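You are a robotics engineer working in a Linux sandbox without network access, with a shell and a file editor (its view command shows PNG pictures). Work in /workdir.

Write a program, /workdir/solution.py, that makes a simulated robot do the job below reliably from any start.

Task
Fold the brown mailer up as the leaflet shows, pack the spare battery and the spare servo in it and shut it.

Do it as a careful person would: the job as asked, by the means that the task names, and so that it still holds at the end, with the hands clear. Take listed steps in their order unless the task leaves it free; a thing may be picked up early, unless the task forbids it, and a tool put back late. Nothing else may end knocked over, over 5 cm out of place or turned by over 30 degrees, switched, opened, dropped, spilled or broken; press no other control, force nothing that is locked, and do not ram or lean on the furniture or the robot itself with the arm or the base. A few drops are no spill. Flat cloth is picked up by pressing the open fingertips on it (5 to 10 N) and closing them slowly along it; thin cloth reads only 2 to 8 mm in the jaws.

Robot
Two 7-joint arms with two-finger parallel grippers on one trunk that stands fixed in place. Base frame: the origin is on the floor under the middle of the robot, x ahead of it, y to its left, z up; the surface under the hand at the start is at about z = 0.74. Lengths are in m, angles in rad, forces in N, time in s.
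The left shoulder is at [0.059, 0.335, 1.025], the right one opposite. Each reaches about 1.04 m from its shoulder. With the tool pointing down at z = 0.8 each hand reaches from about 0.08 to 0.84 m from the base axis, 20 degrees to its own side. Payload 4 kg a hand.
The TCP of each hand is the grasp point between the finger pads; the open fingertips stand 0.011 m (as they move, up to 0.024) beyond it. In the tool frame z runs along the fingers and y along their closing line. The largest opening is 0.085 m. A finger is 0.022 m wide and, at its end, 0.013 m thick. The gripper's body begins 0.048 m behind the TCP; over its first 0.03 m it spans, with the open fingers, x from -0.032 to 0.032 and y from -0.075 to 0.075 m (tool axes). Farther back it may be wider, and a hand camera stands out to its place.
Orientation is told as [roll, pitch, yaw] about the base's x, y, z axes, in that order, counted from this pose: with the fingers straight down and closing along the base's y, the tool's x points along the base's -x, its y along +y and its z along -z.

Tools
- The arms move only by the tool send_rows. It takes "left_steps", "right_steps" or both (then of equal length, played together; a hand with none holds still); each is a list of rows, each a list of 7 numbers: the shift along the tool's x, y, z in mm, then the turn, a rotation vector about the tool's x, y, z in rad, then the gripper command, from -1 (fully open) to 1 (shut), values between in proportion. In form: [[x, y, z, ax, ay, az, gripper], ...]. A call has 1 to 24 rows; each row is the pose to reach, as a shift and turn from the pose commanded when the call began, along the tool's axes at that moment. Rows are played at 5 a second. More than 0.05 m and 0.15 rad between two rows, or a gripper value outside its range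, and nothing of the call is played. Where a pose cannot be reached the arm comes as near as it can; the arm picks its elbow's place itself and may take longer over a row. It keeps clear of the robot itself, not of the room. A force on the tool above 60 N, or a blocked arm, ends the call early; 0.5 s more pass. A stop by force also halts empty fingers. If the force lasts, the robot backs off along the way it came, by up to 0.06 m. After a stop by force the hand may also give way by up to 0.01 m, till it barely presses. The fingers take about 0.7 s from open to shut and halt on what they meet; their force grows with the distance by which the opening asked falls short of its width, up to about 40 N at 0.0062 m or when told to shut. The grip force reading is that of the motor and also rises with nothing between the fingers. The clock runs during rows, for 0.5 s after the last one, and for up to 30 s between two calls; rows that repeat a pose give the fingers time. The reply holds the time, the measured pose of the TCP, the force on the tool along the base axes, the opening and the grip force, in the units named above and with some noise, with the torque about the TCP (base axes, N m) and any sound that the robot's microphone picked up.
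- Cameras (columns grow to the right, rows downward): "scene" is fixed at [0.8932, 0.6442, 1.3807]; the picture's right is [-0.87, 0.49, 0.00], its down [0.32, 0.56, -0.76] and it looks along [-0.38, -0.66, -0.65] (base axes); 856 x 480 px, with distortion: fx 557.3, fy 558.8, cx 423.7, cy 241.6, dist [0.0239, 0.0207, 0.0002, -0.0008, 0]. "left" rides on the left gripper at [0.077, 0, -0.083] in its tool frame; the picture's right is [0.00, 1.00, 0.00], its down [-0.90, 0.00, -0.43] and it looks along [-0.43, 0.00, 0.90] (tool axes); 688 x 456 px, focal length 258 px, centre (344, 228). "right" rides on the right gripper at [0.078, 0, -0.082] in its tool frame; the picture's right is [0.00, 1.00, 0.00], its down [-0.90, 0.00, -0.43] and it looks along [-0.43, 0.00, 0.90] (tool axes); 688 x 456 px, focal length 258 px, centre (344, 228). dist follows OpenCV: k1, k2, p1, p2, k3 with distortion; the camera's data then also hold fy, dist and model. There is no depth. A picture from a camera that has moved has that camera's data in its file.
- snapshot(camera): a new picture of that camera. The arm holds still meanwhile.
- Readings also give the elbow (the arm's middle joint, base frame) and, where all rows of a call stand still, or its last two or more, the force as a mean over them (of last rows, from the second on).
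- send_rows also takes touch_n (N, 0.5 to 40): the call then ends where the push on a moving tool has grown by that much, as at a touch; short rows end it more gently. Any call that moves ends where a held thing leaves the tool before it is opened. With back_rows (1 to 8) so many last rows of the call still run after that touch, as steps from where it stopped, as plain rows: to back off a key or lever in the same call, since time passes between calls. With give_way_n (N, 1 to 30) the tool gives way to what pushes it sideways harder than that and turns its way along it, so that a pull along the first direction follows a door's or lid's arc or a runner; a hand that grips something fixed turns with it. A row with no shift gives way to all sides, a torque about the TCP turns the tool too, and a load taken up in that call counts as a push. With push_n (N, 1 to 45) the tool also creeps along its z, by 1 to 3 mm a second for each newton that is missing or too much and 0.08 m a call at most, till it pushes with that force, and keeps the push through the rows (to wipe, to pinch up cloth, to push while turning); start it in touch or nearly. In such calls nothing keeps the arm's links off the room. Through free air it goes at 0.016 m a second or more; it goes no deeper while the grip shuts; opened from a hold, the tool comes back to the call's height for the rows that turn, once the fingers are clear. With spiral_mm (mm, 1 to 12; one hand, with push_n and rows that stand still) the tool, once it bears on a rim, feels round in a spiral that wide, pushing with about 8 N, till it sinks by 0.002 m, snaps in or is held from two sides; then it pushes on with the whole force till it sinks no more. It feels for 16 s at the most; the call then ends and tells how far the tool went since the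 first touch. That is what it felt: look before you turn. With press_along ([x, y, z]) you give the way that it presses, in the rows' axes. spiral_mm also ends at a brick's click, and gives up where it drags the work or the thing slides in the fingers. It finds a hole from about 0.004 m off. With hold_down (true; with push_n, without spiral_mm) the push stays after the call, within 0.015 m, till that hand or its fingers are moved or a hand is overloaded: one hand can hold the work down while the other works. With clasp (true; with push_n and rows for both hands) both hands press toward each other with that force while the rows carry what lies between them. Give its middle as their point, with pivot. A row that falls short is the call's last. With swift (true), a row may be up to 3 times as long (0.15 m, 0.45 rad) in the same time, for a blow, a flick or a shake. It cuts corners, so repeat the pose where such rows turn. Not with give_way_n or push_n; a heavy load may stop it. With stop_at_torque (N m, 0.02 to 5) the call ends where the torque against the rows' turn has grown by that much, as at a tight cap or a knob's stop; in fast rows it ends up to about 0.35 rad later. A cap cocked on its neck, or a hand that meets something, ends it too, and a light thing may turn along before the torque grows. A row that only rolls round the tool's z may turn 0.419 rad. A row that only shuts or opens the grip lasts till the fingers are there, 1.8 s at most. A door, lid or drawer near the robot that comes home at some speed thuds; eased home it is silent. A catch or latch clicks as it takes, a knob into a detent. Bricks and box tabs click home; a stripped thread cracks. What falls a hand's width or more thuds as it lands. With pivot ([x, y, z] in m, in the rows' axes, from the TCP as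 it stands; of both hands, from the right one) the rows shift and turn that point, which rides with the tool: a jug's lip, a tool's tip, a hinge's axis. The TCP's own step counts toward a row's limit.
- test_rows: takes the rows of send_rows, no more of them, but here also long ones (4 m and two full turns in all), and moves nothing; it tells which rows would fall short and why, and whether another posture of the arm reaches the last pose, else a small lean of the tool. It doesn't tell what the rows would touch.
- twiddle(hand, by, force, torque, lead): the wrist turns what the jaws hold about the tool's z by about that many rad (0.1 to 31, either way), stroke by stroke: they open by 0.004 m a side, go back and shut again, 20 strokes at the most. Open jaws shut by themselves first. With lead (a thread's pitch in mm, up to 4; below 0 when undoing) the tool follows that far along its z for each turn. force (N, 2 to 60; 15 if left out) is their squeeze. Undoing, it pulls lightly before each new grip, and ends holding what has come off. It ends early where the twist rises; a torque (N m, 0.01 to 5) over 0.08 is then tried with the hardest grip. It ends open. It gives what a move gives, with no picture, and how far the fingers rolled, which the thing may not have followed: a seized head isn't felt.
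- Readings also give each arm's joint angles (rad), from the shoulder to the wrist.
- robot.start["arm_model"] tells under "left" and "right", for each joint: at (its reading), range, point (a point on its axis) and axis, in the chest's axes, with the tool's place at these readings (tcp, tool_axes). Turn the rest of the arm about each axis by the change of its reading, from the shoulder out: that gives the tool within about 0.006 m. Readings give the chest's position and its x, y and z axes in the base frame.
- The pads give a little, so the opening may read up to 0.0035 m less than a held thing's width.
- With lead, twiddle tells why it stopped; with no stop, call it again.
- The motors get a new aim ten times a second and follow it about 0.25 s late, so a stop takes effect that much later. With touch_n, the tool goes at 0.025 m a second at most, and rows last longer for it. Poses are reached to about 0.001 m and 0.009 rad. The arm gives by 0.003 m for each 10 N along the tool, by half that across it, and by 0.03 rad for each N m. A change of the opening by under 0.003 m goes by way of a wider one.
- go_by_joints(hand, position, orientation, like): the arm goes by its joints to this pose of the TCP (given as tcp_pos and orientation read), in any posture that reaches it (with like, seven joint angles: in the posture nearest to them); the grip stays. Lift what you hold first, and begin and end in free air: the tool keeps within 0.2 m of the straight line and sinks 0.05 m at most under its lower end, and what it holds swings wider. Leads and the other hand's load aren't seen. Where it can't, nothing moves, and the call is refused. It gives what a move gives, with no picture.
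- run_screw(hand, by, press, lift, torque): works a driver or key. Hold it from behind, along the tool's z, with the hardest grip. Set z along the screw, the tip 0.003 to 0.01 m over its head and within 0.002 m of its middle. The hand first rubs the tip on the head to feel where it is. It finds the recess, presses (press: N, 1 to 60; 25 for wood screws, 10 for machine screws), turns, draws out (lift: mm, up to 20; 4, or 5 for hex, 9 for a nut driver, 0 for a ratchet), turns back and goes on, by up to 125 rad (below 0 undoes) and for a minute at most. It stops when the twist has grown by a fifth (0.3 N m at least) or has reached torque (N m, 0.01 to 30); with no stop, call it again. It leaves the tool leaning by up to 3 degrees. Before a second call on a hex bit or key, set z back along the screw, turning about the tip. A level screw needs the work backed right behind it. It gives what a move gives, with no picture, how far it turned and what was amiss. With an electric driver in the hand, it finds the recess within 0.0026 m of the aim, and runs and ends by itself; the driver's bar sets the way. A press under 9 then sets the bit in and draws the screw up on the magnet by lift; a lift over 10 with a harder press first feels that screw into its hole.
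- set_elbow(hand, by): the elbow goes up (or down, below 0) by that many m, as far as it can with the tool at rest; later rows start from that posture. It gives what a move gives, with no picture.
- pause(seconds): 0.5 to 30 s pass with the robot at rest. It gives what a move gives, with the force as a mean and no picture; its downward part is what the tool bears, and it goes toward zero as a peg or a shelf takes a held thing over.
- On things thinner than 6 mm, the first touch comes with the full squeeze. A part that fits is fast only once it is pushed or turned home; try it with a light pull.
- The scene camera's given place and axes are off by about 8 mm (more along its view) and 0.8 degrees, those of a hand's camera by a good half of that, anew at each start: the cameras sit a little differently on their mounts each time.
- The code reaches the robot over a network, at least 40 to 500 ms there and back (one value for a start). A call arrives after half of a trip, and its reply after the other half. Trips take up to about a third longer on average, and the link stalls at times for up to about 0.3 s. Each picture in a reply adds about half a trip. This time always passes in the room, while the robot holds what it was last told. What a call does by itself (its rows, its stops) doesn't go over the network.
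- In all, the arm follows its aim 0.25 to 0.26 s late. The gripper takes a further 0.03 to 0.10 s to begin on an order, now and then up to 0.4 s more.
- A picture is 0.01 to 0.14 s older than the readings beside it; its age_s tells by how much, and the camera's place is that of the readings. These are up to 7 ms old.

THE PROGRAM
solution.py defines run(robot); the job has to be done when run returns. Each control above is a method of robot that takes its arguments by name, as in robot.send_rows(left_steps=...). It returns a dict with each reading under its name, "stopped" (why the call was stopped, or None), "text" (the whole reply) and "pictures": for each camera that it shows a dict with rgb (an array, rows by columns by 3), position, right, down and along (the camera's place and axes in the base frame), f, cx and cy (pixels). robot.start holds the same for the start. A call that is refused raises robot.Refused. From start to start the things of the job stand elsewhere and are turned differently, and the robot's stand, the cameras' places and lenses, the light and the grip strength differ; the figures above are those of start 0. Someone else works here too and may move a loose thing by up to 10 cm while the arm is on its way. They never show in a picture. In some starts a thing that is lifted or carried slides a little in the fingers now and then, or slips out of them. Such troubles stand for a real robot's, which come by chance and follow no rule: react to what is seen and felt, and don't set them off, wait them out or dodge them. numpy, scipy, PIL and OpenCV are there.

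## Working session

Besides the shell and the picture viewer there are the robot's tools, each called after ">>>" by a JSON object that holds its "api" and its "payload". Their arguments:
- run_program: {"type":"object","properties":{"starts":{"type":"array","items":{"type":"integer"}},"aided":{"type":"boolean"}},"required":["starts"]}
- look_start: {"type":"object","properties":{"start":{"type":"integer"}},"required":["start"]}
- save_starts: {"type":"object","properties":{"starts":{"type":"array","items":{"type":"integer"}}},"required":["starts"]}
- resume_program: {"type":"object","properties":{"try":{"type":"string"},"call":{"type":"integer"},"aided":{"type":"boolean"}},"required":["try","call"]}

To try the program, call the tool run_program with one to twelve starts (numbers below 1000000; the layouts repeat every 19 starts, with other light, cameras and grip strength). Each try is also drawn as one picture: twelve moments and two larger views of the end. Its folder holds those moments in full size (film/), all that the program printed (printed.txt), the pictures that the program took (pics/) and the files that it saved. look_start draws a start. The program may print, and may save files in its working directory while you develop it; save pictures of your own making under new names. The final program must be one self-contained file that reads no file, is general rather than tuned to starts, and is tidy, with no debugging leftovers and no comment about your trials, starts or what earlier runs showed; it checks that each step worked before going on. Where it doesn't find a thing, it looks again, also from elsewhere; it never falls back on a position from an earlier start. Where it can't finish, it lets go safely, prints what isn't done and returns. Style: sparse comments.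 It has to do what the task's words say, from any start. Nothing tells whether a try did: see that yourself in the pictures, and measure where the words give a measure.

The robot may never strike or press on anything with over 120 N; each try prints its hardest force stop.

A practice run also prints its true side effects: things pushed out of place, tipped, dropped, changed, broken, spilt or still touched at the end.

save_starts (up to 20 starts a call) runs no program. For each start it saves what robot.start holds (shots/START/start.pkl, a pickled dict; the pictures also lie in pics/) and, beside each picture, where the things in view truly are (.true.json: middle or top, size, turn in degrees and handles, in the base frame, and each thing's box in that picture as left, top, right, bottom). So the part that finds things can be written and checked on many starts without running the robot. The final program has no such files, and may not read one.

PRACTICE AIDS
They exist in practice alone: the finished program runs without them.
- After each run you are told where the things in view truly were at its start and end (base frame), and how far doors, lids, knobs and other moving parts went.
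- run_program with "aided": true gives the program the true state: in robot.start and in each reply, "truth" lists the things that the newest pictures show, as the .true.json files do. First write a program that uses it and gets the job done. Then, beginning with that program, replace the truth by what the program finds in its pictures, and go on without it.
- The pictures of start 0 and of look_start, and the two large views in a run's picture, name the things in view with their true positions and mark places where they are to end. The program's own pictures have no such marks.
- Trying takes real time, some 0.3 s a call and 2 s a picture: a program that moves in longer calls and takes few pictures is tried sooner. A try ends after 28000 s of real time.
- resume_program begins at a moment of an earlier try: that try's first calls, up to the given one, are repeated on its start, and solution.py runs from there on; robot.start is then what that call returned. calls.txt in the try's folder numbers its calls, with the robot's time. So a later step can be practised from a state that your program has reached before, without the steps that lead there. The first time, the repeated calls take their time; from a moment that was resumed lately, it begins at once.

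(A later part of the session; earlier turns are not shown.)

```bash
cd /workdir && cat src/f_poses.py src/g_bench.py
```

```text
FINGER = np.array([(s * x, y, z) for x, y, z in ((11, -3, 0), (11, 3.5, 0), (7.5, 10, -6)) for s in SIDES])
# Ear angles, and the hand's heading and leans at each.
EAR_HAND = {1: ([0, 40, 80, 120, 160], [178, 145, 105, 90, 90], [47, 45, 35, 30, 28], [-3, -14, -24, -25, -25]),
            -1: ([0, 60, 160], [270, 270, 270], [20, 20, 12], [-5, -8, -6])}


def swung(out, a, up=Z):
    return out * cosd(a) + up * sind(a)


def bulge(R, direction, points=TIP):
    """How far the fingertips stand out in that direction."""
    return float((points @ R.T @ direction).max())


def against(hinge, out, a, length, inset, R):
    """Shut fingers on the outer side of a flap at angle a, their end `inset` from its free edge."""
    along, normal, axis = swung(out, a), swung(out, a - 90), np.cross(out, Z)
    edge, finger = hinge + length * along + 1.5 * normal, unit(R[:, 2] - axis * (R[:, 2] @ axis))
    if finger @ normal > 0:
        aside = np.cross(axis, finger)
        return put(edge + inset * finger + aside * bulge(R, -aside), R)
    return put(edge - inset * along + normal * bulge(R, -normal), R)


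def under(hinge, out, a, length, R):
    return against(hinge, out, a, length, np.interp(a, [0, 45, 70], [10, 12, 15]), R)


def ear_pose(s, end, wall, a):
    """Shut fingers on the outer face of the ear of the front (end -1) or back (end 1) wall."""
    keys = EAR_HAND[end]
    R = hand(*[np.interp(a, keys[0], values) for values in keys[1:]], s)
    wall += np.interp(a, [0, 20, 70, 120], [0, 4, 4, 0 if end < 0 else -8])
    inward = swung(end * Y, wall + 90)
    normal = swung(s * X, a - 90, inward)
    spot = V(s * 75, end * 46.5, 1.5) + 25 * swung(end * Y, wall) + 28 * swung(s * X, a, inward)
    return put(spot + normal * (1.5 + bulge(R, -normal, np.vstack([TIP, TIP - 12 * Z]))), R)


def back_grip(s, a, gap=0):
    """The fingers round the upright tuck, with back wall and lid raised together to angle a."""
    R, radius = hand(0, 0, -np.interp(a, [60, 135], [0, 15]), -s), np.interp(a, [0, 30], [142.6, 144.6])
    return opened(withdrawn(put(V(s * 10, 46.5, 1.5) + radius * swung(Y, a), R), 20.5), gap)


def ear_view(s):
    return put((s * 150, -80, 110), hand(270, 20, -5, s))


def ear_grip(s, back, gap, away=0):
    turn = rot(X, back - 90)
    R = turn @ hand(270, 0, -20, s)
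    return opened(withdrawn(put(V(s * 75, 46.5, 1.5) + turn @ V(0, -19, 27), R), away), gap)


def side_pose(s, outer, top, inner, inset, lean):
    """Shut fingers on the outer face of the inner wall."""
    hinge = V(s * 78.3, 0, 1.5) + 53 * swung(s * X, outer) + 6.9 * swung(s * X, outer + top)
    pose = against(hinge, s * X, outer + top + inner, 50.8, inset, hand(270, lean, -10, s))
    return shifted(pose, 0, 0, max(0, .5 + bulge(pose[1], -Z) - pose[0][2] - 24 * pose[1][2, 2]))


def iron_pose(s, top, lean, force):
    """The fingertips' end on the ridge over the top strip, pressing with that force."""
    normal = swung(s * X, 90 - lean)
    ridge = V(s * 78.3, 0, 54.5) + 6.9 * swung(s * X, 90 + top) + 3 * normal
    return put(ridge - force * normal * V(.8, 0, .4), hand(270, lean, -8, s))


def straddle(s, outer, height, lean, gap):
    """The open hand over a side wall, the end of its outer pad on the outer wall."""
    R, gap = hand(270, lean, -10, s), 4 * round(gap / 4)
    spot = V(s * 78.3, 0, 1.5) + height * swung(s * X, outer) + 1.5 * swung(s * X, outer - 90)
    return put(spot, R, gap, (0, np.sign(R[0, 1]) * s * gap / 2))


def lid_axes(back, lid):
    return V(0, 46.5, 1.5) + 53.1 * swung(Y, back), swung(Y, back + lid), swung(Y, back + lid + 90)


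def wing_pose(s, back, lid, a):
    """One finger of the open hand on a wing, the other behind the lid."""
    hinge, along, inward = lid_axes(back, lid)
    R = rot(X, back - 90) @ hand(0, 68, 0, s)
    finger, normal = np.sign(R[:, 1] @ inward), swung(s * X, a - 90, inward)
    spot = hinge + 50 * along + s * 67.3 * X + 31 * swung(s * X, a, inward)
    spot += normal * (1.5 + bulge(R, -normal, FINGER * (1, finger, 1)))
    gap = 4 * round((44 if a < 85 else (spot - hinge) @ inward - 1.5 + np.interp(a, [85, 110], [12, 0])) / 4)
    return put(spot, R, gap, (0, finger * (gap / 2 + 3)))


def tuck_grip(back, lid, tuck, gap, away=0):
    hinge, along, inward = lid_axes(back, lid)
    R = rot(X, back + lid + tuck - 90) @ hand(0, 72)
    return opened(withdrawn(put(hinge + 89.5 * along + 32 * X + 28 * swung(along, tuck, inward), R), away), gap)


def corner_pose(back, slope, inset, tilt, gap):
    """The open hand over the corner of lid and tuck, the end of its rear pad on the lid."""
    hinge, along, inward = lid_axes(back, slope - back)
    R, gap = rot(X, tilt) @ hand(180, 20), 4 * round(gap / 4)
    return put(hinge + (89.5 - inset) * along - 1.5 * inward + 32 * X, R, gap, (-11, np.sign(R[1, 1]) * gap / 2))


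def corner_key(slope, tuck):
    """The numbers for corner_pose at which the front pad bends the tuck to this angle."""
    span = -25 * X - 1.5 * Z - 28 * swung(X, tuck) - 1.5 * swung(X, tuck - 90)
    return slope, 25, wrap(slope + bearing(span[::2])), norm(span)
class Bench:
    """The two hands, and what their cameras last told about the table, the mailer and the items."""

    def __init__(self, robot):
        self.arms = Arms(robot)
        self.mount, self.gains = {s: np.zeros(6) for s in SIDES}, {s: np.ones(3) for s in SIDES}
        self.z, self.frame, self.table, self.places, self.carried = 740., None, None, [], None
        self.angles, self.doubt, self.items, self.packed, self.holding = {}, {}, {}, {}, {}

    def view(self, s):
        picture = self.arms.call('snapshot', camera=NAME[s])['pictures'][NAME[s]]
        return View(picture, s, self.mount[s], self.gains[s], [self.arms.pose(k) for k in SIDES])

    def views_from(self, x, y, apart, height, heading):
        self.arms.reach({s: (V(x, y - s * apart, self.z + height), hand(s * heading), 85) for s in SIDES})
        return [self.view(s) for s in SIDES]

    def scan(self):
        """Looks over the table, farther to each side if need be, till the flat blank is found."""
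        for y in 30, -110, 170:
            views = self.views_from(430, y, 150, 350, 180) + self.views_from(510, y + 30, 170, 300, 0)
            frame, score = find_blank(views, self.z)
            if score > .3:
                return views, frame
        raise Failed('the flat mailer was not found')

    def survey(self):
        """Finds the flat blank and the items, maps the table and corrects the cameras' mounts and colours."""
        views, frame = self.scan()
        x, y, _ = frame.to_base((0, 50, 0))
        views += self.views_from(max(x, 400), y, 120, 200, -90)
        self.frame = fit(views, frame, {}, {}, spans=(14, 14, 8, 5, 3, 3), calibrate=True)[0]
        shares = [fit([view], self.frame, {}, {}, spans=(2,))[2] for view in views[-2:]]
        check(min(shares) > .6, 'the mailer has moved')
        self.balance(views)
        s = self.nearer_hand(self.frame.origin)
        over = put(self.frame.to_base((0, 30, 25)), hand(-s * 90))
        self.arms.reach({s: over, -s: shifted(self.arms.aim[-s], 0, s * 80, 0)})
        check(self.arms.play({s: [shifted(over, 0, 0, -45)]}, step=2, touch_n=3), 'the table was not felt')
        self.arms.wait(.5)
        self.z = self.arms.tip(s)[2] - 3
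        self.arms.lift(s)
        self.frame = fit(views, Frame(*self.frame.origin[:2], self.frame.yaw, self.z), {}, {}, calibrate=True)[0]
        self.confirm()
        self.find_items(views)
        self.table = Table(views, self.frame, list(self.items.values()))

    def balance(self, views):
        for s in SIDES:
            own = [view for view in views if view.side == s]
            gains = white_balance(own, self.frame)
            self.gains[s] *= gains
            for view in own:
                view.balance(gains)

    def find_items(self, views):
        for item in sorted(ITEMS.keys() - self.packed.keys()):
            last = self.items.get(item, self.frame.origin)
            spot = find_item(views, item, self.frame, last)
            if spot is None:
                spot = find_item(views + self.views_from(400, 0, 220, 350, 90), item, self.frame, last)
            check(spot is not None, f'the {item} was not found')
            self.items[item] = spot

    def overview(self, unsure=()):
        """Looks at the mailer from high above."""
        self.let_go()
        x, y, _ = self.frame.origin
        self.rise(230)
        views = self.views_from(np.clip(x + 40, 430, 520), np.clip(y, -60, 100), 150, 290, 0)
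        try:
            self.locate(views, dict(unsure))
        except Failed:
            views = self.views_from(430, 30, 150, 350, 180)
            self.locate(views, dict(unsure))
        return views

    def inspect(self, *sides, unsure):
        """Looks at the upper parts of the box from the front and the side."""
        self.reach({s: put((s * 165, -80, 190), hand(0, 45, 0, s), 85) for s in sides})
        self.look(unsure=unsure)

    def look(self, *sides, unsure=()):
        self.locate([self.view(s) for s in sides or SIDES], dict(unsure))

    def locate(self, views, unsure):
        """Updates the frame and the angles. `unsure` gives the ranges of the creases that may be anywhere."""
        known = ~BLANK.beyond(unsure)
        spread = {name: 5 if len(views) > 1 else 1 for name, a in self.angles.items() if a and name[0] != 'top'}
        frame, angles, share = fit(views, self.frame, self.angles, spread, known)
        enough, good = (.3, .5) if self.holding else (.5, .8)
        for reach in (120,) if self.holding else (120, 300):
            if share < enough or reach == 120 and (share < good or frame.apart(self.frame) > 8):
                again = fit(views, search(views, self.frame, self.angles, known, reach), self.angles, spread, known)
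                if again[2] > share + .07:
                    frame, angles, share = again
        check(share > enough, 'the mailer is not in sight')
        if unsure:
            spread.update(dict.fromkeys(unsure, 3))
            frame, angles, _ = fit(views, frame, find_angles(views, frame, angles, unsure), spread, spans=(6, 4, 3))
        self.frame, self.angles = frame, angles

    def angle(self, *names):
        return [self.angles.get(name, 0) for name in names]

    def room_at(self, pose):
        """How far the hand keeps from the card, at this pose in the room and on its way down to it."""
        card = self.frame.to_base(BLANK.filling(self.angles))
        return min(clearance(withdrawn(pose, d), card[card[:, 2] > self.z + 8]) for d in (0, 40, 80, 120))

    def nearer_hand(self, point):
        return min(SIDES, key=lambda s: norm(point - self.arms.shoulder[s]))

    def reach(self, goals, top=0):
        self.arms.reach({s: self.frame.pose(pose) for s, pose in goals.items()}, self.z + top)

    def arrive(self, goals, top=0):
        """Brings the hands to poses at the mailer and makes sure that it is still there."""
        self.reach(goals, top)
        self.confirm()

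    def confirm(self):
        before = self.frame
        self.look()
        check(self.frame.apart(before) < 20, 'the mailer has moved')

    def move(self, s, poses, step=25):
        stopped = self.arms.play({s: [self.frame.pose(pose) for pose in poses]}, step)
        check(not stopped, f'the {NAME[s]} hand was stopped ({stopped})')

    def rise(self, height):
        lack = {s: self.z + height - self.arms.tip(s)[2] for s in SIDES}
        paths = {s: [shifted(self.arms.aim[s], 0, 0, lack[s])] for s in SIDES if lack[s] > 5}
        if paths:
            self.arms.play(paths, 40)
        for s in paths:
            self.arms.refine(s)

    def let_go(self, *sides, by=70):
        for s in sides or SIDES:
            if s in self.holding:
                self.arms.lift(s, by=by, gap=self.holding.pop(s))

    def hold_flat(self, s, spot, R, force, bias, other, top):
        """Presses the blank on the table, leaning against the push that is to come."""
        pose = put((*spot, bulge(R, -Z) + 5), R)
        self.arrive({s: shifted(pose, 0, 0, 35), -s: other}, top)
        self.holding[s] = None
        self.move(s, [shifted(pose, 0, 0, 12), shifted(pose, 0, 0, 3), pose])
        self.arms.bear(s, force)
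        if any(bias):
            self.arms.bear(s, force, .8 * (self.frame.R @ V(*bias, 0) + self.arms.force(s) * (1, 1, 0)))

    def hold_front(self, s, other, place):
        """Pinches the front wall, takes the mailer to its place by it and presses it down."""
        def pinch(z, gap):
            return opened(put((s * 42, -46.5 - 40 * cosd(self.angles['front']), z), hand(0, 20, 0, s)), gap)

        if s in self.holding:
            return self.arrive({-s: other})
        self.let_go(-s)
        self.arrive({s: pinch(85, 26), -s: shifted(other, -s * 40, 0, 30)}, 150)
        self.holding[s] = 26
        self.move(s, [pinch(75, 26), pinch(35, 26), pinch(35, 26), pinch(35, 0), pinch(35, 0)])
        check(self.arms.gap(s) < 8, 'the front wall was not pinched')
        if self.frame.apart(place) > 20:
            self.frame = place
            self.reach({-s: shifted(other, -s * 40, 0, 80)})
            self.move(s, [pinch(35, 0)] * 2, 10)
        self.arms.bear(s, 12)
        self.arrive({-s: other})

    def hold_rim(self, s, other):
        """Presses on top of a side wall."""
        def rim(above):
            return put((s * 79.8, -15, 58.5 + above), hand(0, 15, -20, s), 0, (-4, 0))

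        if s in self.holding:
            return self.arrive({-s: other})
        self.let_go(-s)
        self.arrive({s: rim(25), -s: other}, 150)
        self.holding[s] = None
        self.move(s, [rim(6), rim(2)])
        self.arms.bear(s, 35)
        self.look()
```

>>> {"api": "run_program", "payload": {"starts": [760009,760019,760005,760018,760012,760017,760003,760010,760007,760014]}}

```text
start 760009: the program ran to its end; ended at 1093 s after 442 calls; force stops 0; side effects: none; picture: runs/083_start760009/film.png
truly, at the start (base frame, m): brown mailer middle [0.612, 0.101, 0.741], turned 156.0 degrees; spare battery middle [0.411, -0.047, 0.748], turned 98.0 degrees; brown mailer inside top [0.61, 0.097, 0.743], turned 156.0 degrees; spare servo middle [0.389, -0.161, 0.749], turned 123.0 degrees; brown mailer tuck flap middle [0.525, -0.093, 0.741], turned to -0.0 degrees (shut 90.0, open 0.0); brown mailer right inner wall middle [0.463, 0.168, 0.741], turned to -0.0 degrees (shut 90.0, open 0.0); brown mailer right front ear middle [0.555, 0.205, 0.741], turned to -0.0 degrees (shut 90.0, open 0.0); brown mailer right wall top middle [0.489, 0.156, 0.741], turned to -0.0 degrees (shut 90.0, open 0.0); brown mailer right lid wing middle [0.474, 0.004, 0.741], turned to 0.0 degrees (shut 90.0, open 0.0); brown mailer right outer wall middle [0.516, 0.144, 0.741], turned to -0.0 degrees (shut 90.0, open 0.0); brown mailer lid middle [0.553, -0.031, 0.741], turned to -0.0 degrees (shut 90.0, open 0.0); brown mailer left lid wing middle [0.631, -0.066, 0.741], turned to 0.0 degrees (shut 90.0, open 0.0); brown mailer right back ear middle [0.496, 0.075, 0.741], turned to 0.0 degrees (shut 90.0, open 0.0); brown mailer front wall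 middle [0.642, 0.167, 0.741], turned to 0.0 degrees (shut 90.0, open 0.0); brown mailer back wall middle [0.582, 0.034, 0.741], turned to -0.0 degrees (shut 90.0, open 0.0); red plug middle [0.446, -0.38, 0.746], turned -45.0 degrees
truly, at the end (base frame, m): brown mailer middle [0.469, 0.021, 0.741], turned -87.0 degrees; brown mailer left wall top middle [0.466, 0.096, 0.794], turned to 94.0 degrees (shut 90.0, open 0.0); brown mailer right wall top middle [0.473, -0.054, 0.794], turned to 93.7 degrees (shut 90.0, open 0.0); brown mailer left outer wall middle [0.465, 0.1, 0.768], turned to 89.5 degrees (shut 90.0, open 0.0); brown mailer left lid wing middle [0.467, 0.086, 0.774], turned to 96.7 degrees (shut 90.0, open 0.0); brown mailer right outer wall middle [0.473, -0.057, 0.768], turned to 89.5 degrees (shut 90.0, open 0.0); brown mailer left inner wall middle [0.466, 0.093, 0.768], turned to 85.2 degrees (shut 90.0, open 0.0); brown mailer right lid wing middle [0.473, -0.044, 0.774], turned to 95.1 degrees (shut 90.0, open 0.0); brown mailer right inner wall middle [0.473, -0.05, 0.768], turned to 85.5 degrees (shut 90.0, open 0.0); brown mailer lid middle [0.47, 0.021, 0.793], turned to 90.8 degrees (shut 90.0, open 0.0); brown mailer front wall middle [0.422, 0.019, 0.768], turned to 89.1 degrees (shut 90.0, open 0.0); brown mailer back wall middle [0.515, 0.024, 0.768], turned to 91.4 degrees (shut 90.0, open 0.0); red plug middle [0.446, -0.38, 0.746], turned -45.0 degrees; yellow plug middle [0.489, -0.42, 0.746], turned -45.0 degrees; blue plug middle [0.531, -0.463, 0.746], turned -45.0 degrees; mailer leaflet middle [0.818, -0.233, 0.873], turned -139.0 degrees
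truly, parts that move: brown mailer tuck flap turns from 90 (shut) to 0 (open) degrees: -0 at the start, -33.5 to 104.3 on the way, 88.7 at the end; brown mailer right inner wall turns from 90 (shut) to 0 (open) degrees: -0 at the start, -0 to 109.3 on the way, 85.5 at the end; brown mailer right front ear turns from 90 (shut) to 0 (open) degrees: -0 at the start, -20.4 to 164.7 on the way, 89.4 at the end; brown mailer right wall top turns from 90 (shut) to 0 (open) degrees: -0 at the start, -0 to 98.6 on the way, 93.7 at the end; brown mailer right lid wing turns from 90 (shut) to 0 (open) degrees: 0 at the start, 0 to 161.3 on the way, 95.1 at the end; brown mailer right outer wall turns from 90 (shut) to 0 (open) degrees: -0 at the start, -0.2 to 90.5 on the way, 89.5 at the end; brown mailer lid turns from 90 (shut) to 0 (open) degrees: -0 at the start, -3.1 to 91.5 on the way, 90.8 at the end; brown mailer left lid wing turns from 90 (shut) to 0 (open) degrees: 0 at the start, 0 to 163.7 on the way, 96.7 at the end
The mailer is folded, packed and shut.

start 760019: the program ran to its end; ended at 1115 s after 445 calls; force stops 0; side effects: none; picture: runs/083_start760019/film.png
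truly, at the start (base frame, m): brown mailer middle [0.591, 0.149, 0.741], turned -142.0 degrees; spare battery middle [0.586, -0.105, 0.748], turned 123.0 degrees; brown mailer inside top [0.593, 0.146, 0.743], turned -142.0 degrees; spare servo middle [0.492, -0.068, 0.749], turned 160.0 degrees; brown mailer right lid wing middle [0.611, -0.017, 0.741], turned to 0.0 degrees (shut 90.0, open 0.0); brown mailer right back ear middle [0.559, 0.035, 0.741], turned to 0.0 degrees (shut 90.0, open 0.0); red plug middle [0.446, -0.38, 0.746], turned -45.0 degrees; brown mailer right inner wall middle [0.461, 0.05, 0.741], turned to -0.0 degrees (shut 90.0, open 0.0); brown mailer right wall top middle [0.484, 0.067, 0.741], turned to -0.0 degrees (shut 90.0, open 0.0); yellow plug middle [0.489, -0.42, 0.746], turned -45.0 degrees; brown mailer tuck flap middle [0.72, -0.019, 0.741], turned to -0.0 degrees (shut 90.0, open 0.0); brown mailer right outer wall middle [0.508, 0.085, 0.741], turned to -0.0 degrees (shut 90.0, open 0.0); brown mailer front wall middle [0.547, 0.207, 0.741], turned to 0.0 degrees (shut 90.0, open 0.0); brown mailer lid middle [0.679, 0.035, 0.741], turned to -0.0 degrees (shut 90.0, open 0.0); brown mailer right front ear middle [0.472, 0.148, 0.741], turned to -0.0 degrees (shut 90.0, open 0.0); brown mailer left front ear middle [0.623, 0.264, 0.741], turned to -0.0 degrees (shut 90.0, open 0.0)
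truly, at the end (base frame, m): brown mailer middle [0.463, 0.022, 0.741], turned -89.0 degrees; brown mailer left wall top middle [0.462, 0.097, 0.794], turned to 93.9 degrees (shut 90.0, open 0.0); brown mailer right wall top middle [0.465, -0.053, 0.794], turned to 93.9 degrees (shut 90.0, open 0.0); brown mailer left outer wall middle [0.462, 0.1, 0.768], turned to 89.5 degrees (shut 90.0, open 0.0); brown mailer left lid wing middle [0.463, 0.087, 0.774], turned to 96.2 degrees (shut 90.0, open 0.0); brown mailer left inner wall middle [0.462, 0.093, 0.768], turned to 85.3 degrees (shut 90.0, open 0.0); brown mailer right outer wall middle [0.465, -0.057, 0.768], turned to 89.5 degrees (shut 90.0, open 0.0); brown mailer right lid wing middle [0.466, -0.043, 0.774], turned to 97.3 degrees (shut 90.0, open 0.0); brown mailer right inner wall middle [0.465, -0.05, 0.768], turned to 85.4 degrees (shut 90.0, open 0.0); brown mailer lid middle [0.464, 0.022, 0.793], turned to 91.0 degrees (shut 90.0, open 0.0); brown mailer front wall middle [0.416, 0.021, 0.768], turned to 89.0 degrees (shut 90.0, open 0.0); brown mailer back wall middle [0.509, 0.023, 0.768], turned to 91.4 degrees (shut 90.0, open 0.0); red plug middle [0.446, -0.38, 0.746], turned -45.0 degrees; yellow plug middle [0.489, -0.42, 0.746], turned -45.0 degrees; blue plug middle [0.531, -0.463, 0.746], turned -45.0 degrees
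truly, parts that move: brown mailer right lid wing turns from 90 (shut) to 0 (open) degrees: 0 at the start, 0 to 164.4 on the way, 97.3 at the end; brown mailer right back ear turns from 90 (shut) to 0 (open) degrees: 0 at the start, 0 to 152.9 on the way, 89.4 at the end; brown mailer right inner wall turns from 90 (shut) to 0 (open) degrees: -0 at the start, -0 to 109 on the way, 85.4 at the end; brown mailer right wall top turns from 90 (shut) to 0 (open) degrees: -0 at the start, -0 to 97.7 on the way, 93.9 at the end; brown mailer tuck flap turns from 90 (shut) to 0 (open) degrees: -0 at the start, -33.9 to 105.2 on the way, 88.5 at the end; brown mailer right outer wall turns from 90 (shut) to 0 (open) degrees: -0 at the start, -0.2 to 90.6 on the way, 89.5 at the end; brown mailer front wall turns from 90 (shut) to 0 (open) degrees: 0 at the start, 0 to 143.2 on the way, 89 at the end; brown mailer lid turns from 90 (shut) to 0 (open) degrees: -0 at the start, -3.9 to 91.5 on the way, 91 at the end
packing the servo: the servo was not gripped
The mailer is folded, packed and shut.

start 760005: the program ran to its end; ended at 970 s after 455 calls; force stops 0; side effects: none; picture: runs/083_start760005/film.png
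truly, at the start (base frame, m): brown mailer middle [0.46, 0.119, 0.741], turned 46.0 degrees; spare battery middle [0.513, -0.066, 0.748], turned -126.0 degrees; brown mailer inside top [0.457, 0.122, 0.743], turned 46.0 degrees; spare servo middle [0.374, -0.11, 0.749], turned -179.0 degrees; brown mailer left front ear middle [0.445, 0.001, 0.741], turned to -0.0 degrees (shut 90.0, open 0.0); brown mailer front wall middle [0.512, 0.068, 0.741], turned to 0.0 degrees (shut 90.0, open 0.0); brown mailer back wall middle [0.407, 0.17, 0.741], turned to -0.0 degrees (shut 90.0, open 0.0); brown mailer right back ear middle [0.475, 0.237, 0.741], turned to 0.0 degrees (shut 90.0, open 0.0); brown mailer lid middle [0.356, 0.22, 0.741], turned to -0.0 degrees (shut 90.0, open 0.0); brown mailer left wall top middle [0.366, 0.022, 0.741], turned to -0.0 degrees (shut 90.0, open 0.0); brown mailer left outer wall middle [0.386, 0.044, 0.741], turned to -0.0 degrees (shut 90.0, open 0.0); brown mailer right lid wing middle [0.416, 0.281, 0.741], turned to 0.0 degrees (shut 90.0, open 0.0); brown mailer left inner wall middle [0.345, 0.002, 0.741], turned to -0.0 degrees (shut 90.0, open 0.0); brown mailer right outer wall middle [0.533, 0.194, 0.741], turned to -0.0 degrees (shut 90.0, open 0.0); brown mailer left back ear middle [0.342, 0.101, 0.741], turned to 0.0 degrees (shut 90.0, open 0.0); brown mailer left lid wing middle [0.296, 0.158, 0.741], turned to 0.0 degrees (shut 90.0, open 0.0)
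truly, at the end (base frame, m): brown mailer middle [0.456, 0.018, 0.741], turned -90.0 degrees; brown mailer left wall top middle [0.455, 0.093, 0.794], turned to 94.0 degrees (shut 90.0, open 0.0); brown mailer right wall top middle [0.456, -0.057, 0.794], turned to 94.0 degrees (shut 90.0, open 0.0); brown mailer right outer wall middle [0.456, -0.06, 0.768], turned to 89.5 degrees (shut 90.0, open 0.0); brown mailer left outer wall middle [0.455, 0.097, 0.768], turned to 89.5 degrees (shut 90.0, open 0.0); brown mailer right lid wing middle [0.457, -0.048, 0.774], turned to 93.6 degrees (shut 90.0, open 0.0); brown mailer left lid wing middle [0.456, 0.083, 0.774], turned to 95.4 degrees (shut 90.0, open 0.0); brown mailer right inner wall middle [0.456, -0.053, 0.768], turned to 85.2 degrees (shut 90.0, open 0.0); brown mailer left inner wall middle [0.455, 0.09, 0.768], turned to 85.2 degrees (shut 90.0, open 0.0); brown mailer lid middle [0.456, 0.018, 0.793], turned to 90.8 degrees (shut 90.0, open 0.0); brown mailer front wall middle [0.409, 0.018, 0.768], turned to 89.1 degrees (shut 90.0, open 0.0); brown mailer back wall middle [0.502, 0.018, 0.768], turned to 91.3 degrees (shut 90.0, open 0.0); red plug middle [0.684, -0.353, 0.746], turned 0.0 degrees; push-on knob middle [0.378, 0.567, 0.748], turned -94.0 degrees; plug-in relay middle [0.448, 0.567, 0.755], turned -97.0 degrees
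truly, parts that move: brown mailer left front ear turns from 90 (shut) to 0 (open) degrees: -0 at the start, -22.2 to 167.5 on the way, 89.4 at the end; brown mailer front wall turns from 90 (shut) to 0 (open) degrees: 0 at the start, 0 to 144.2 on the way, 89.1 at the end; brown mailer back wall turns from 90 (shut) to 0 (open) degrees: -0 at the start, -0 to 133.7 on the way, 91.3 at the end; brown mailer right back ear turns from 90 (shut) to 0 (open) degrees: 0 at the start, 0 to 155.1 on the way, 89.4 at the end; brown mailer lid turns from 90 (shut) to 0 (open) degrees: -0 at the start, -3.6 to 91.5 on the way, 90.8 at the end; brown mailer left wall top turns from 90 (shut) to 0 (open) degrees: -0 at the start, -0 to 94.8 on the way, 94 at the end; brown mailer left outer wall turns from 90 (shut) to 0 (open) degrees: -0 at the start, -0.2 to 90.7 on the way, 89.5 at the end; brown mailer right lid wing turns from 90 (shut) to 0 (open) degrees: 0 at the start, 0 to 162.4 on the way, 93.6 at the end
The mailer is folded, packed and shut.

start 760018: the program ran to its end; ended at 917 s after 397 calls; force stops 0; side effects: none; picture: runs/083_start760018/film.png
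truly, at the start (base frame, m): brown mailer middle [0.322, -0.01, 0.741], turned -124.0 degrees; spare battery middle [0.336, -0.239, 0.748], turned -69.0 degrees; brown mailer inside top [0.325, -0.012, 0.743], turned -124.0 degrees; spare servo middle [0.342, -0.321, 0.749], turned -61.0 degrees; mailer leaflet middle [0.708, 0.107, 0.873], turned -89.0 degrees; red plug middle [0.584, -0.453, 0.746], turned 0.0 degrees; brown mailer left lid wing middle [0.49, -0.019, 0.741], turned to 0.0 degrees (shut 90.0, open 0.0); brown mailer left back ear middle [0.434, 0.029, 0.741], turned to 0.0 degrees (shut 90.0, open 0.0); brown mailer left inner wall middle [0.413, 0.126, 0.741], turned to -0.0 degrees (shut 90.0, open 0.0); brown mailer left wall top middle [0.397, 0.102, 0.741], turned to -0.0 degrees (shut 90.0, open 0.0); yellow plug middle [0.643, -0.451, 0.746], turned 0.0 degrees; brown mailer left outer wall middle [0.38, 0.077, 0.741], turned to -0.0 degrees (shut 90.0, open 0.0); brown mailer lid middle [0.442, -0.09, 0.741], turned to -0.0 degrees (shut 90.0, open 0.0); brown mailer back wall middle [0.383, -0.051, 0.741], turned to -0.0 degrees (shut 90.0, open 0.0); brown mailer tuck flap middle [0.498, -0.128, 0.741], turned to -0.0 degrees (shut 90.0, open 0.0); blue plug middle [0.703, -0.451, 0.746], turned 0.0 degrees
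truly, at the end (base frame, m): brown mailer middle [0.454, 0.019, 0.741], turned -87.0 degrees; brown mailer left wall top middle [0.45, 0.094, 0.794], turned to 94.0 degrees (shut 90.0, open 0.0); brown mailer right wall top middle [0.459, -0.057, 0.794], turned to 93.8 degrees (shut 90.0, open 0.0); brown mailer left outer wall middle [0.45, 0.097, 0.768], turned to 89.5 degrees (shut 90.0, open 0.0); brown mailer right outer wall middle [0.459, -0.06, 0.768], turned to 89.5 degrees (shut 90.0, open 0.0); brown mailer left lid wing middle [0.452, 0.084, 0.774], turned to 94.5 degrees (shut 90.0, open 0.0); brown mailer left inner wall middle [0.45, 0.09, 0.768], turned to 85.2 degrees (shut 90.0, open 0.0); brown mailer right lid wing middle [0.459, -0.046, 0.774], turned to 96.1 degrees (shut 90.0, open 0.0); brown mailer right inner wall middle [0.459, -0.053, 0.768], turned to 85.4 degrees (shut 90.0, open 0.0); brown mailer lid middle [0.455, 0.019, 0.793], turned to 90.9 degrees (shut 90.0, open 0.0); brown mailer front wall middle [0.408, 0.016, 0.768], turned to 89.0 degrees (shut 90.0, open 0.0); brown mailer back wall middle [0.5, 0.021, 0.768], turned to 91.4 degrees (shut 90.0, open 0.0); plug-in relay middle [0.348, 0.468, 0.755], turned -97.0 degrees; push-on knob middle [0.278, 0.467, 0.748], turned -94.0 degrees; mailer leaflet middle [0.708, 0.107, 0.873], turned -89.0 degrees; red plug middle [0.584, -0.453, 0.746], turned 0.0 degrees
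truly, parts that move: brown mailer left lid wing turns from 90 (shut) to 0 (open) degrees: 0 at the start, 0 to 163 on the way, 94.5 at the end; brown mailer left back ear turns from 90 (shut) to 0 (open) degrees: 0 at the start, -0.1 to 158.3 on the way, 89.4 at the end; brown mailer left inner wall turns from 90 (shut) to 0 (open) degrees: -0 at the start, -0 to 110.9 on the way, 85.2 at the end; brown mailer left wall top turns from 90 (shut) to 0 (open) degrees: -0 at the start, -0 to 94.2 on the way, 94 at the end; brown mailer left outer wall turns from 90 (shut) to 0 (open) degrees: -0 at the start, -0.2 to 90.7 on the way, 89.5 at the end; brown mailer lid turns from 90 (shut) to 0 (open) degrees: -0 at the start, -3.2 to 91.5 on the way, 90.9 at the end; brown mailer back wall turns from 90 (shut) to 0 (open) degrees: -0 at the start, -0 to 134 on the way, 91.4 at the end; brown mailer tuck flap turns from 90 (shut) to 0 (open) degrees: -0 at the start, -33.5 to 128 on the way, 88.7 at the end
The mailer is folded, packed and shut.

start 760012: the program ran to its end; ended at 1037 s after 433 calls; force stops 0; side effects: none; picture: runs/083_start760012/film.png
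truly, at the start (base frame, m): brown mailer middle [0.492, 0.153, 0.741], turned -64.0 degrees; spare battery middle [0.541, -0.124, 0.748], turned -129.0 degrees; brown mailer inside top [0.496, 0.155, 0.743], turned -64.0 degrees; spare servo middle [0.386, -0.077, 0.749], turned -43.0 degrees; brown mailer left wall top middle [0.432, 0.274, 0.741], turned to -0.0 degrees (shut 90.0, open 0.0); brown mailer left inner wall middle [0.419, 0.3, 0.741], turned to -0.0 degrees (shut 90.0, open 0.0); brown mailer left outer wall middle [0.445, 0.247, 0.741], turned to -0.0 degrees (shut 90.0, open 0.0); brown mailer right front ear middle [0.47, 0.037, 0.741], turned to -0.0 degrees (shut 90.0, open 0.0); brown mailer left back ear middle [0.514, 0.27, 0.741], turned to 0.0 degrees (shut 90.0, open 0.0); brown mailer right inner wall middle [0.565, 0.007, 0.741], turned to -0.0 degrees (shut 90.0, open 0.0); brown mailer right wall top middle [0.552, 0.033, 0.741], turned to -0.0 degrees (shut 90.0, open 0.0); brown mailer left front ear middle [0.386, 0.206, 0.741], turned to -0.0 degrees (shut 90.0, open 0.0); brown mailer left lid wing middle [0.583, 0.295, 0.741], turned to 0.0 degrees (shut 90.0, open 0.0); brown mailer right outer wall middle [0.539, 0.059, 0.741], turned to -0.0 degrees (shut 90.0, open 0.0); brown mailer back wall middle [0.557, 0.186, 0.741], turned to -0.0 degrees (shut 90.0, open 0.0); brown mailer front wall middle [0.427, 0.121, 0.741], turned to 0.0 degrees (shut 90.0, open 0.0)
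truly, at the end (base frame, m): brown mailer middle [0.469, 0.019, 0.741], turned -89.0 degrees; brown mailer left wall top middle [0.468, 0.095, 0.794], turned to 94.0 degrees (shut 90.0, open 0.0); brown mailer right wall top middle [0.47, -0.056, 0.794], turned to 93.7 degrees (shut 90.0, open 0.0); brown mailer left outer wall middle [0.468, 0.098, 0.768], turned to 89.5 degrees (shut 90.0, open 0.0); brown mailer left lid wing middle [0.469, 0.084, 0.774], turned to 95.9 degrees (shut 90.0, open 0.0); brown mailer left inner wall middle [0.468, 0.091, 0.768], turned to 85.2 degrees (shut 90.0, open 0.0); brown mailer right outer wall middle [0.47, -0.059, 0.768], turned to 89.5 degrees (shut 90.0, open 0.0); brown mailer right lid wing middle [0.471, -0.046, 0.774], turned to 94.7 degrees (shut 90.0, open 0.0); brown mailer right inner wall middle [0.47, -0.052, 0.768], turned to 85.5 degrees (shut 90.0, open 0.0); brown mailer lid middle [0.469, 0.019, 0.793], turned to 90.4 degrees (shut 90.0, open 0.0); brown mailer front wall middle [0.422, 0.019, 0.768], turned to 89.1 degrees (shut 90.0, open 0.0); brown mailer back wall middle [0.515, 0.02, 0.768], turned to 91.4 degrees (shut 90.0, open 0.0); red plug middle [0.684, -0.353, 0.746], turned 0.0 degrees; push-on knob middle [0.378, 0.567, 0.748], turned -94.0 degrees; plug-in relay middle [0.448, 0.568, 0.755], turned -97.0 degrees
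truly, parts that move: brown mailer left wall top turns from 90 (shut) to 0 (open) degrees: -0 at the start, -0 to 94.8 on the way, 94 at the end; brown mailer left inner wall turns from 90 (shut) to 0 (open) degrees: -0 at the start, -0 to 110.1 on the way, 85.2 at the end; brown mailer left outer wall turns from 90 (shut) to 0 (open) degrees: -0 at the start, -0.2 to 90.7 on the way, 89.5 at the end; brown mailer right front ear turns from 90 (shut) to 0 (open) degrees: -0 at the start, -24.8 to 164.3 on the way, 89.4 at the end; brown mailer left back ear turns from 90 (shut) to 0 (open) degrees: 0 at the start, -0.1 to 158.4 on the way, 89.4 at the end; brown mailer right inner wall turns from 90 (shut) to 0 (open) degrees: -0 at the start, -0 to 109.5 on the way, 85.5 at the end; brown mailer right wall top turns from 90 (shut) to 0 (open) degrees: -0 at the start, -0.6 to 98 on the way, 93.7 at the end; brown mailer left front ear turns from 90 (shut) to 0 (open) degrees: -0 at the start, -24.8 to 168.1 on the way, 89.5 at the end
packing the servo: the servo slipped out
The mailer is folded, packed and shut.

start 760017: the program ran to its end; ended at 1054 s after 421 calls; force stops 0; side effects: none; picture: runs/083_start760017/film.png
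truly, at the start (base frame, m): brown mailer middle [0.458, 0.196, 0.741], turned -124.0 degrees; spare battery middle [0.358, -0.143, 0.748], turned -23.0 degrees; brown mailer inside top [0.461, 0.194, 0.743], turned -124.0 degrees; spare servo middle [0.318, -0.059, 0.749], turned -160.0 degrees; brown mailer left inner wall middle [0.548, 0.333, 0.741], turned to -0.0 degrees (shut 90.0, open 0.0); brown mailer left wall top middle [0.532, 0.308, 0.741], turned to -0.0 degrees (shut 90.0, open 0.0); brown mailer left outer wall middle [0.516, 0.284, 0.741], turned to -0.0 degrees (shut 90.0, open 0.0); brown mailer left front ear middle [0.451, 0.315, 0.741], turned to -0.0 degrees (shut 90.0, open 0.0); brown mailer left back ear middle [0.57, 0.235, 0.741], turned to 0.0 degrees (shut 90.0, open 0.0); brown mailer front wall middle [0.397, 0.237, 0.741], turned to 0.0 degrees (shut 90.0, open 0.0); brown mailer right inner wall middle [0.367, 0.06, 0.741], turned to -0.0 degrees (shut 90.0, open 0.0); brown mailer left lid wing middle [0.626, 0.188, 0.741], turned to 0.0 degrees (shut 90.0, open 0.0); brown mailer right wall top middle [0.383, 0.084, 0.741], turned to -0.0 degrees (shut 90.0, open 0.0); brown mailer back wall middle [0.518, 0.156, 0.741], turned to -0.0 degrees (shut 90.0, open 0.0); plug-in relay middle [0.398, 0.617, 0.755], turned -97.0 degrees; brown mailer right back ear middle [0.464, 0.078, 0.741], turned to 0.0 degrees (shut 90.0, open 0.0)
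truly, at the end (base frame, m): brown mailer middle [0.461, 0.02, 0.741], turned -89.0 degrees; brown mailer left wall top middle [0.461, 0.095, 0.794], turned to 94.1 degrees (shut 90.0, open 0.0); brown mailer right wall top middle [0.462, -0.055, 0.794], turned to 93.9 degrees (shut 90.0, open 0.0); brown mailer left outer wall middle [0.461, 0.098, 0.768], turned to 89.5 degrees (shut 90.0, open 0.0); brown mailer right outer wall middle [0.462, -0.059, 0.768], turned to 89.5 degrees (shut 90.0, open 0.0); brown mailer left lid wing middle [0.462, 0.085, 0.774], turned to 97.0 degrees (shut 90.0, open 0.0); brown mailer left inner wall middle [0.461, 0.091, 0.768], turned to 85.2 degrees (shut 90.0, open 0.0); brown mailer right lid wing middle [0.463, -0.045, 0.774], turned to 95.9 degrees (shut 90.0, open 0.0); brown mailer right inner wall middle [0.462, -0.052, 0.768], turned to 85.3 degrees (shut 90.0, open 0.0); brown mailer lid middle [0.462, 0.02, 0.793], turned to 91.1 degrees (shut 90.0, open 0.0); brown mailer front wall middle [0.414, 0.019, 0.768], turned to 89.0 degrees (shut 90.0, open 0.0); brown mailer back wall middle [0.507, 0.02, 0.768], turned to 91.4 degrees (shut 90.0, open 0.0); red plug middle [0.634, -0.303, 0.746], turned 0.0 degrees; yellow plug middle [0.693, -0.301, 0.746], turned 0.0 degrees; mailer leaflet middle [0.795, 0.164, 0.873], turned -85.0 degrees; blue plug middle [0.753, -0.301, 0.746], turned 0.0 degrees
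truly, parts that move: brown mailer left inner wall turns from 90 (shut) to 0 (open) degrees: -0 at the start, -0 to 110.6 on the way, 85.2 at the end; brown mailer left wall top turns from 90 (shut) to 0 (open) degrees: -0 at the start, -0 to 94.6 on the way, 94.1 at the end; brown mailer left outer wall turns from 90 (shut) to 0 (open) degrees: -0 at the start, -0.2 to 90.7 on the way, 89.5 at the end; brown mailer left front ear turns from 90 (shut) to 0 (open) degrees: -0 at the start, -21.5 to 163.7 on the way, 89.5 at the end; brown mailer left back ear turns from 90 (shut) to 0 (open) degrees: 0 at the start, -0.1 to 158.6 on the way, 89.4 at the end; brown mailer front wall turns from 90 (shut) to 0 (open) degrees: 0 at the start, 0 to 143.9 on the way, 89 at the end; brown mailer right inner wall turns from 90 (shut) to 0 (open) degrees: -0 at the start, -0 to 111.2 on the way, 85.3 at the end; brown mailer left lid wing turns from 90 (shut) to 0 (open) degrees: 0 at the start, 0 to 164.1 on the way, 97 at the end
The mailer is folded, packed and shut.

start 760003: the program ran to its end; ended at 1010 s after 445 calls; force stops 0; side effects: none; picture: runs/083_start760003/film.png
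truly, at the start (base frame, m): brown mailer middle [0.369, 0.219, 0.741], turned -114.0 degrees; spare battery middle [0.471, 0.016, 0.748], turned -103.0 degrees; brown mailer inside top [0.372, 0.218, 0.743], turned -114.0 degrees; spare servo middle [0.285, -0.054, 0.749], turned -134.0 degrees; plug-in relay middle [0.348, 0.617, 0.755], turned -97.0 degrees; brown mailer left inner wall middle [0.435, 0.369, 0.741], turned to -0.0 degrees (shut 90.0, open 0.0); plug-in relay middle [0.348, 0.682, 0.755], turned -93.0 degrees; brown mailer left wall top middle [0.424, 0.342, 0.741], turned to -0.0 degrees (shut 90.0, open 0.0); controller leaflet middle [0.692, 0.802, 0.873], turned -90.0 degrees; brown mailer left outer wall middle [0.411, 0.315, 0.741], turned to -0.0 degrees (shut 90.0, open 0.0); mailer leaflet middle [0.675, 0.263, 0.873], turned -71.0 degrees; push-on knob middle [0.278, 0.617, 0.748], turned -94.0 degrees; brown mailer right inner wall middle [0.302, 0.07, 0.741], turned to -0.0 degrees (shut 90.0, open 0.0); brown mailer right back ear middle [0.395, 0.104, 0.741], turned to 0.0 degrees (shut 90.0, open 0.0); brown mailer right wall top middle [0.314, 0.096, 0.741], turned to -0.0 degrees (shut 90.0, open 0.0); brown mailer left back ear middle [0.473, 0.277, 0.741], turned to 0.0 degrees (shut 90.0, open 0.0)
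truly, at the end (base frame, m): brown mailer middle [0.464, 0.016, 0.741], turned -86.0 degrees; brown mailer left wall top middle [0.459, 0.091, 0.794], turned to 94.0 degrees (shut 90.0, open 0.0); brown mailer right wall top middle [0.469, -0.059, 0.794], turned to 93.7 degrees (shut 90.0, open 0.0); brown mailer left outer wall middle [0.459, 0.094, 0.768], turned to 89.5 degrees (shut 90.0, open 0.0); brown mailer right outer wall middle [0.469, -0.063, 0.768], turned to 89.5 degrees (shut 90.0, open 0.0); brown mailer left lid wing middle [0.461, 0.081, 0.774], turned to 94.6 degrees (shut 90.0, open 0.0); brown mailer left inner wall middle [0.459, 0.087, 0.768], turned to 85.2 degrees (shut 90.0, open 0.0); brown mailer right lid wing middle [0.469, -0.049, 0.774], turned to 95.2 degrees (shut 90.0, open 0.0); brown mailer right inner wall middle [0.469, -0.055, 0.768], turned to 85.5 degrees (shut 90.0, open 0.0); brown mailer lid middle [0.464, 0.016, 0.793], turned to 91.0 degrees (shut 90.0, open 0.0); brown mailer front wall middle [0.417, 0.013, 0.768], turned to 89.1 degrees (shut 90.0, open 0.0); brown mailer back wall middle [0.51, 0.019, 0.768], turned to 91.4 degrees (shut 90.0, open 0.0); red plug middle [0.584, -0.303, 0.746], turned 0.0 degrees; mailer leaflet middle [0.675, 0.263, 0.873], turned -71.0 degrees; yellow plug middle [0.643, -0.301, 0.746], turned 0.0 degrees; blue plug middle [0.703, -0.301, 0.746], turned 0.0 degrees
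truly, parts that move: brown mailer left inner wall turns from 90 (shut) to 0 (open) degrees: -0 at the start, -0 to 109.8 on the way, 85.2 at the end; brown mailer left wall top turns from 90 (shut) to 0 (open) degrees: -0 at the start, -0 to 94.5 on the way, 94 at the end; brown mailer left outer wall turns from 90 (shut) to 0 (open) degrees: -0 at the start, -0.2 to 90.6 on the way, 89.5 at the end; brown mailer right inner wall turns from 90 (shut) to 0 (open) degrees: -0 at the start, -0 to 109.1 on the way, 85.5 at the end; brown mailer right back ear turns from 90 (shut) to 0 (open) degrees: 0 at the start, 0 to 158.5 on the way, 89.4 at the end; brown mailer right wall top turns from 90 (shut) to 0 (open) degrees: -0 at the start, -0.3 to 98 on the way, 93.7 at the end; brown mailer left back ear turns from 90 (shut) to 0 (open) degrees: 0 at the start, -0.2 to 158.7 on the way, 89.4 at the end; brown mailer left front ear turns from 90 (shut) to 0 (open) degrees: -0 at the start, -23.7 to 161.4 on the way, 89.4 at the end
packing the battery: the battery slipped out
The mailer is folded, packed and shut.

start 760010: the program ran to its end; ended at 922 s after 420 calls; force stops 0; side effects: none; picture: runs/083_start760010/film.png
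truly, at the start (base frame, m): brown mailer middle [0.308, 0.11, 0.741], turned -86.0 degrees; spare battery middle [0.344, -0.134, 0.748], turned 128.0 degrees; brown mailer inside top [0.312, 0.11, 0.743], turned -86.0 degrees; spare servo middle [0.422, -0.116, 0.749], turned 81.0 degrees; brown mailer left lid wing middle [0.447, 0.205, 0.741], turned to 0.0 degrees (shut 90.0, open 0.0); brown mailer left back ear middle [0.373, 0.209, 0.741], turned to 0.0 degrees (shut 90.0, open 0.0); brown mailer lid middle [0.452, 0.119, 0.741], turned to -0.0 degrees (shut 90.0, open 0.0); brown mailer tuck flap middle [0.52, 0.124, 0.741], turned to -0.0 degrees (shut 90.0, open 0.0); brown mailer left wall top middle [0.299, 0.245, 0.741], turned to -0.0 degrees (shut 90.0, open 0.0); brown mailer left inner wall middle [0.298, 0.274, 0.741], turned to -0.0 degrees (shut 90.0, open 0.0); brown mailer left outer wall middle [0.301, 0.215, 0.741], turned to -0.0 degrees (shut 90.0, open 0.0); brown mailer back wall middle [0.381, 0.115, 0.741], turned to -0.0 degrees (shut 90.0, open 0.0); red plug middle [0.584, -0.353, 0.746], turned 0.0 degrees; brown mailer right lid wing middle [0.458, 0.034, 0.741], turned to 0.0 degrees (shut 90.0, open 0.0); yellow plug middle [0.643, -0.351, 0.746], turned 0.0 degrees; brown mailer right back ear middle [0.385, 0.02, 0.741], turned to 0.0 degrees (shut 90.0, open 0.0)
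truly, at the end (base frame, m): brown mailer middle [0.464, 0.017, 0.741], turned -90.0 degrees; brown mailer left wall top middle [0.464, 0.092, 0.794], turned to 93.9 degrees (shut 90.0, open 0.0); brown mailer right wall top middle [0.464, -0.058, 0.794], turned to 93.9 degrees (shut 90.0, open 0.0); brown mailer left outer wall middle [0.464, 0.096, 0.768], turned to 89.5 degrees (shut 90.0, open 0.0); brown mailer right outer wall middle [0.464, -0.061, 0.768], turned to 89.5 degrees (shut 90.0, open 0.0); brown mailer right lid wing middle [0.465, -0.049, 0.774], turned to 94.3 degrees (shut 90.0, open 0.0); brown mailer left lid wing middle [0.465, 0.082, 0.774], turned to 95.0 degrees (shut 90.0, open 0.0); brown mailer right inner wall middle [0.464, -0.054, 0.768], turned to 85.3 degrees (shut 90.0, open 0.0); brown mailer left inner wall middle [0.464, 0.088, 0.768], turned to 85.3 degrees (shut 90.0, open 0.0); brown mailer lid middle [0.464, 0.017, 0.793], turned to 90.9 degrees (shut 90.0, open 0.0); brown mailer front wall middle [0.417, 0.017, 0.768], turned to 89.0 degrees (shut 90.0, open 0.0); brown mailer back wall middle [0.51, 0.017, 0.768], turned to 91.4 degrees (shut 90.0, open 0.0); red plug middle [0.584, -0.353, 0.746], turned 0.0 degrees; yellow plug middle [0.643, -0.351, 0.746], turned 0.0 degrees; mailer leaflet middle [0.759, 0.074, 0.873], turned -84.0 degrees; plug-in relay middle [0.348, 0.568, 0.755], turned -97.0 degrees
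truly, parts that move: brown mailer left lid wing turns from 90 (shut) to 0 (open) degrees: 0 at the start, 0 to 167.9 on the way, 95 at the end; brown mailer left back ear turns from 90 (shut) to 0 (open) degrees: 0 at the start, -0.3 to 158.5 on the way, 89.4 at the end; brown mailer lid turns from 90 (shut) to 0 (open) degrees: -0 at the start, -3.3 to 91.5 on the way, 90.9 at the end; brown mailer tuck flap turns from 90 (shut) to 0 (open) degrees: -0 at the start, -33 to 103.6 on the way, 88.7 at the end; brown mailer left wall top turns from 90 (shut) to 0 (open) degrees: -0 at the start, -0 to 94.3 on the way, 93.9 at the end; brown mailer left inner wall turns from 90 (shut) to 0 (open) degrees: -0 at the start, -0 to 110.2 on the way, 85.3 at the end; brown mailer left outer wall turns from 90 (shut) to 0 (open) degrees: -0 at the start, -0.2 to 90.7 on the way, 89.5 at the end; brown mailer back wall turns from 90 (shut) to 0 (open) degrees: -0 at the start, -0 to 133.3 on the way, 91.4 at the end
The mailer is folded, packed and shut.

start 760007: the program ran to its end; ended at 1052 s after 458 calls; force stops 0; side effects: none; picture: runs/083_start760007/film.png
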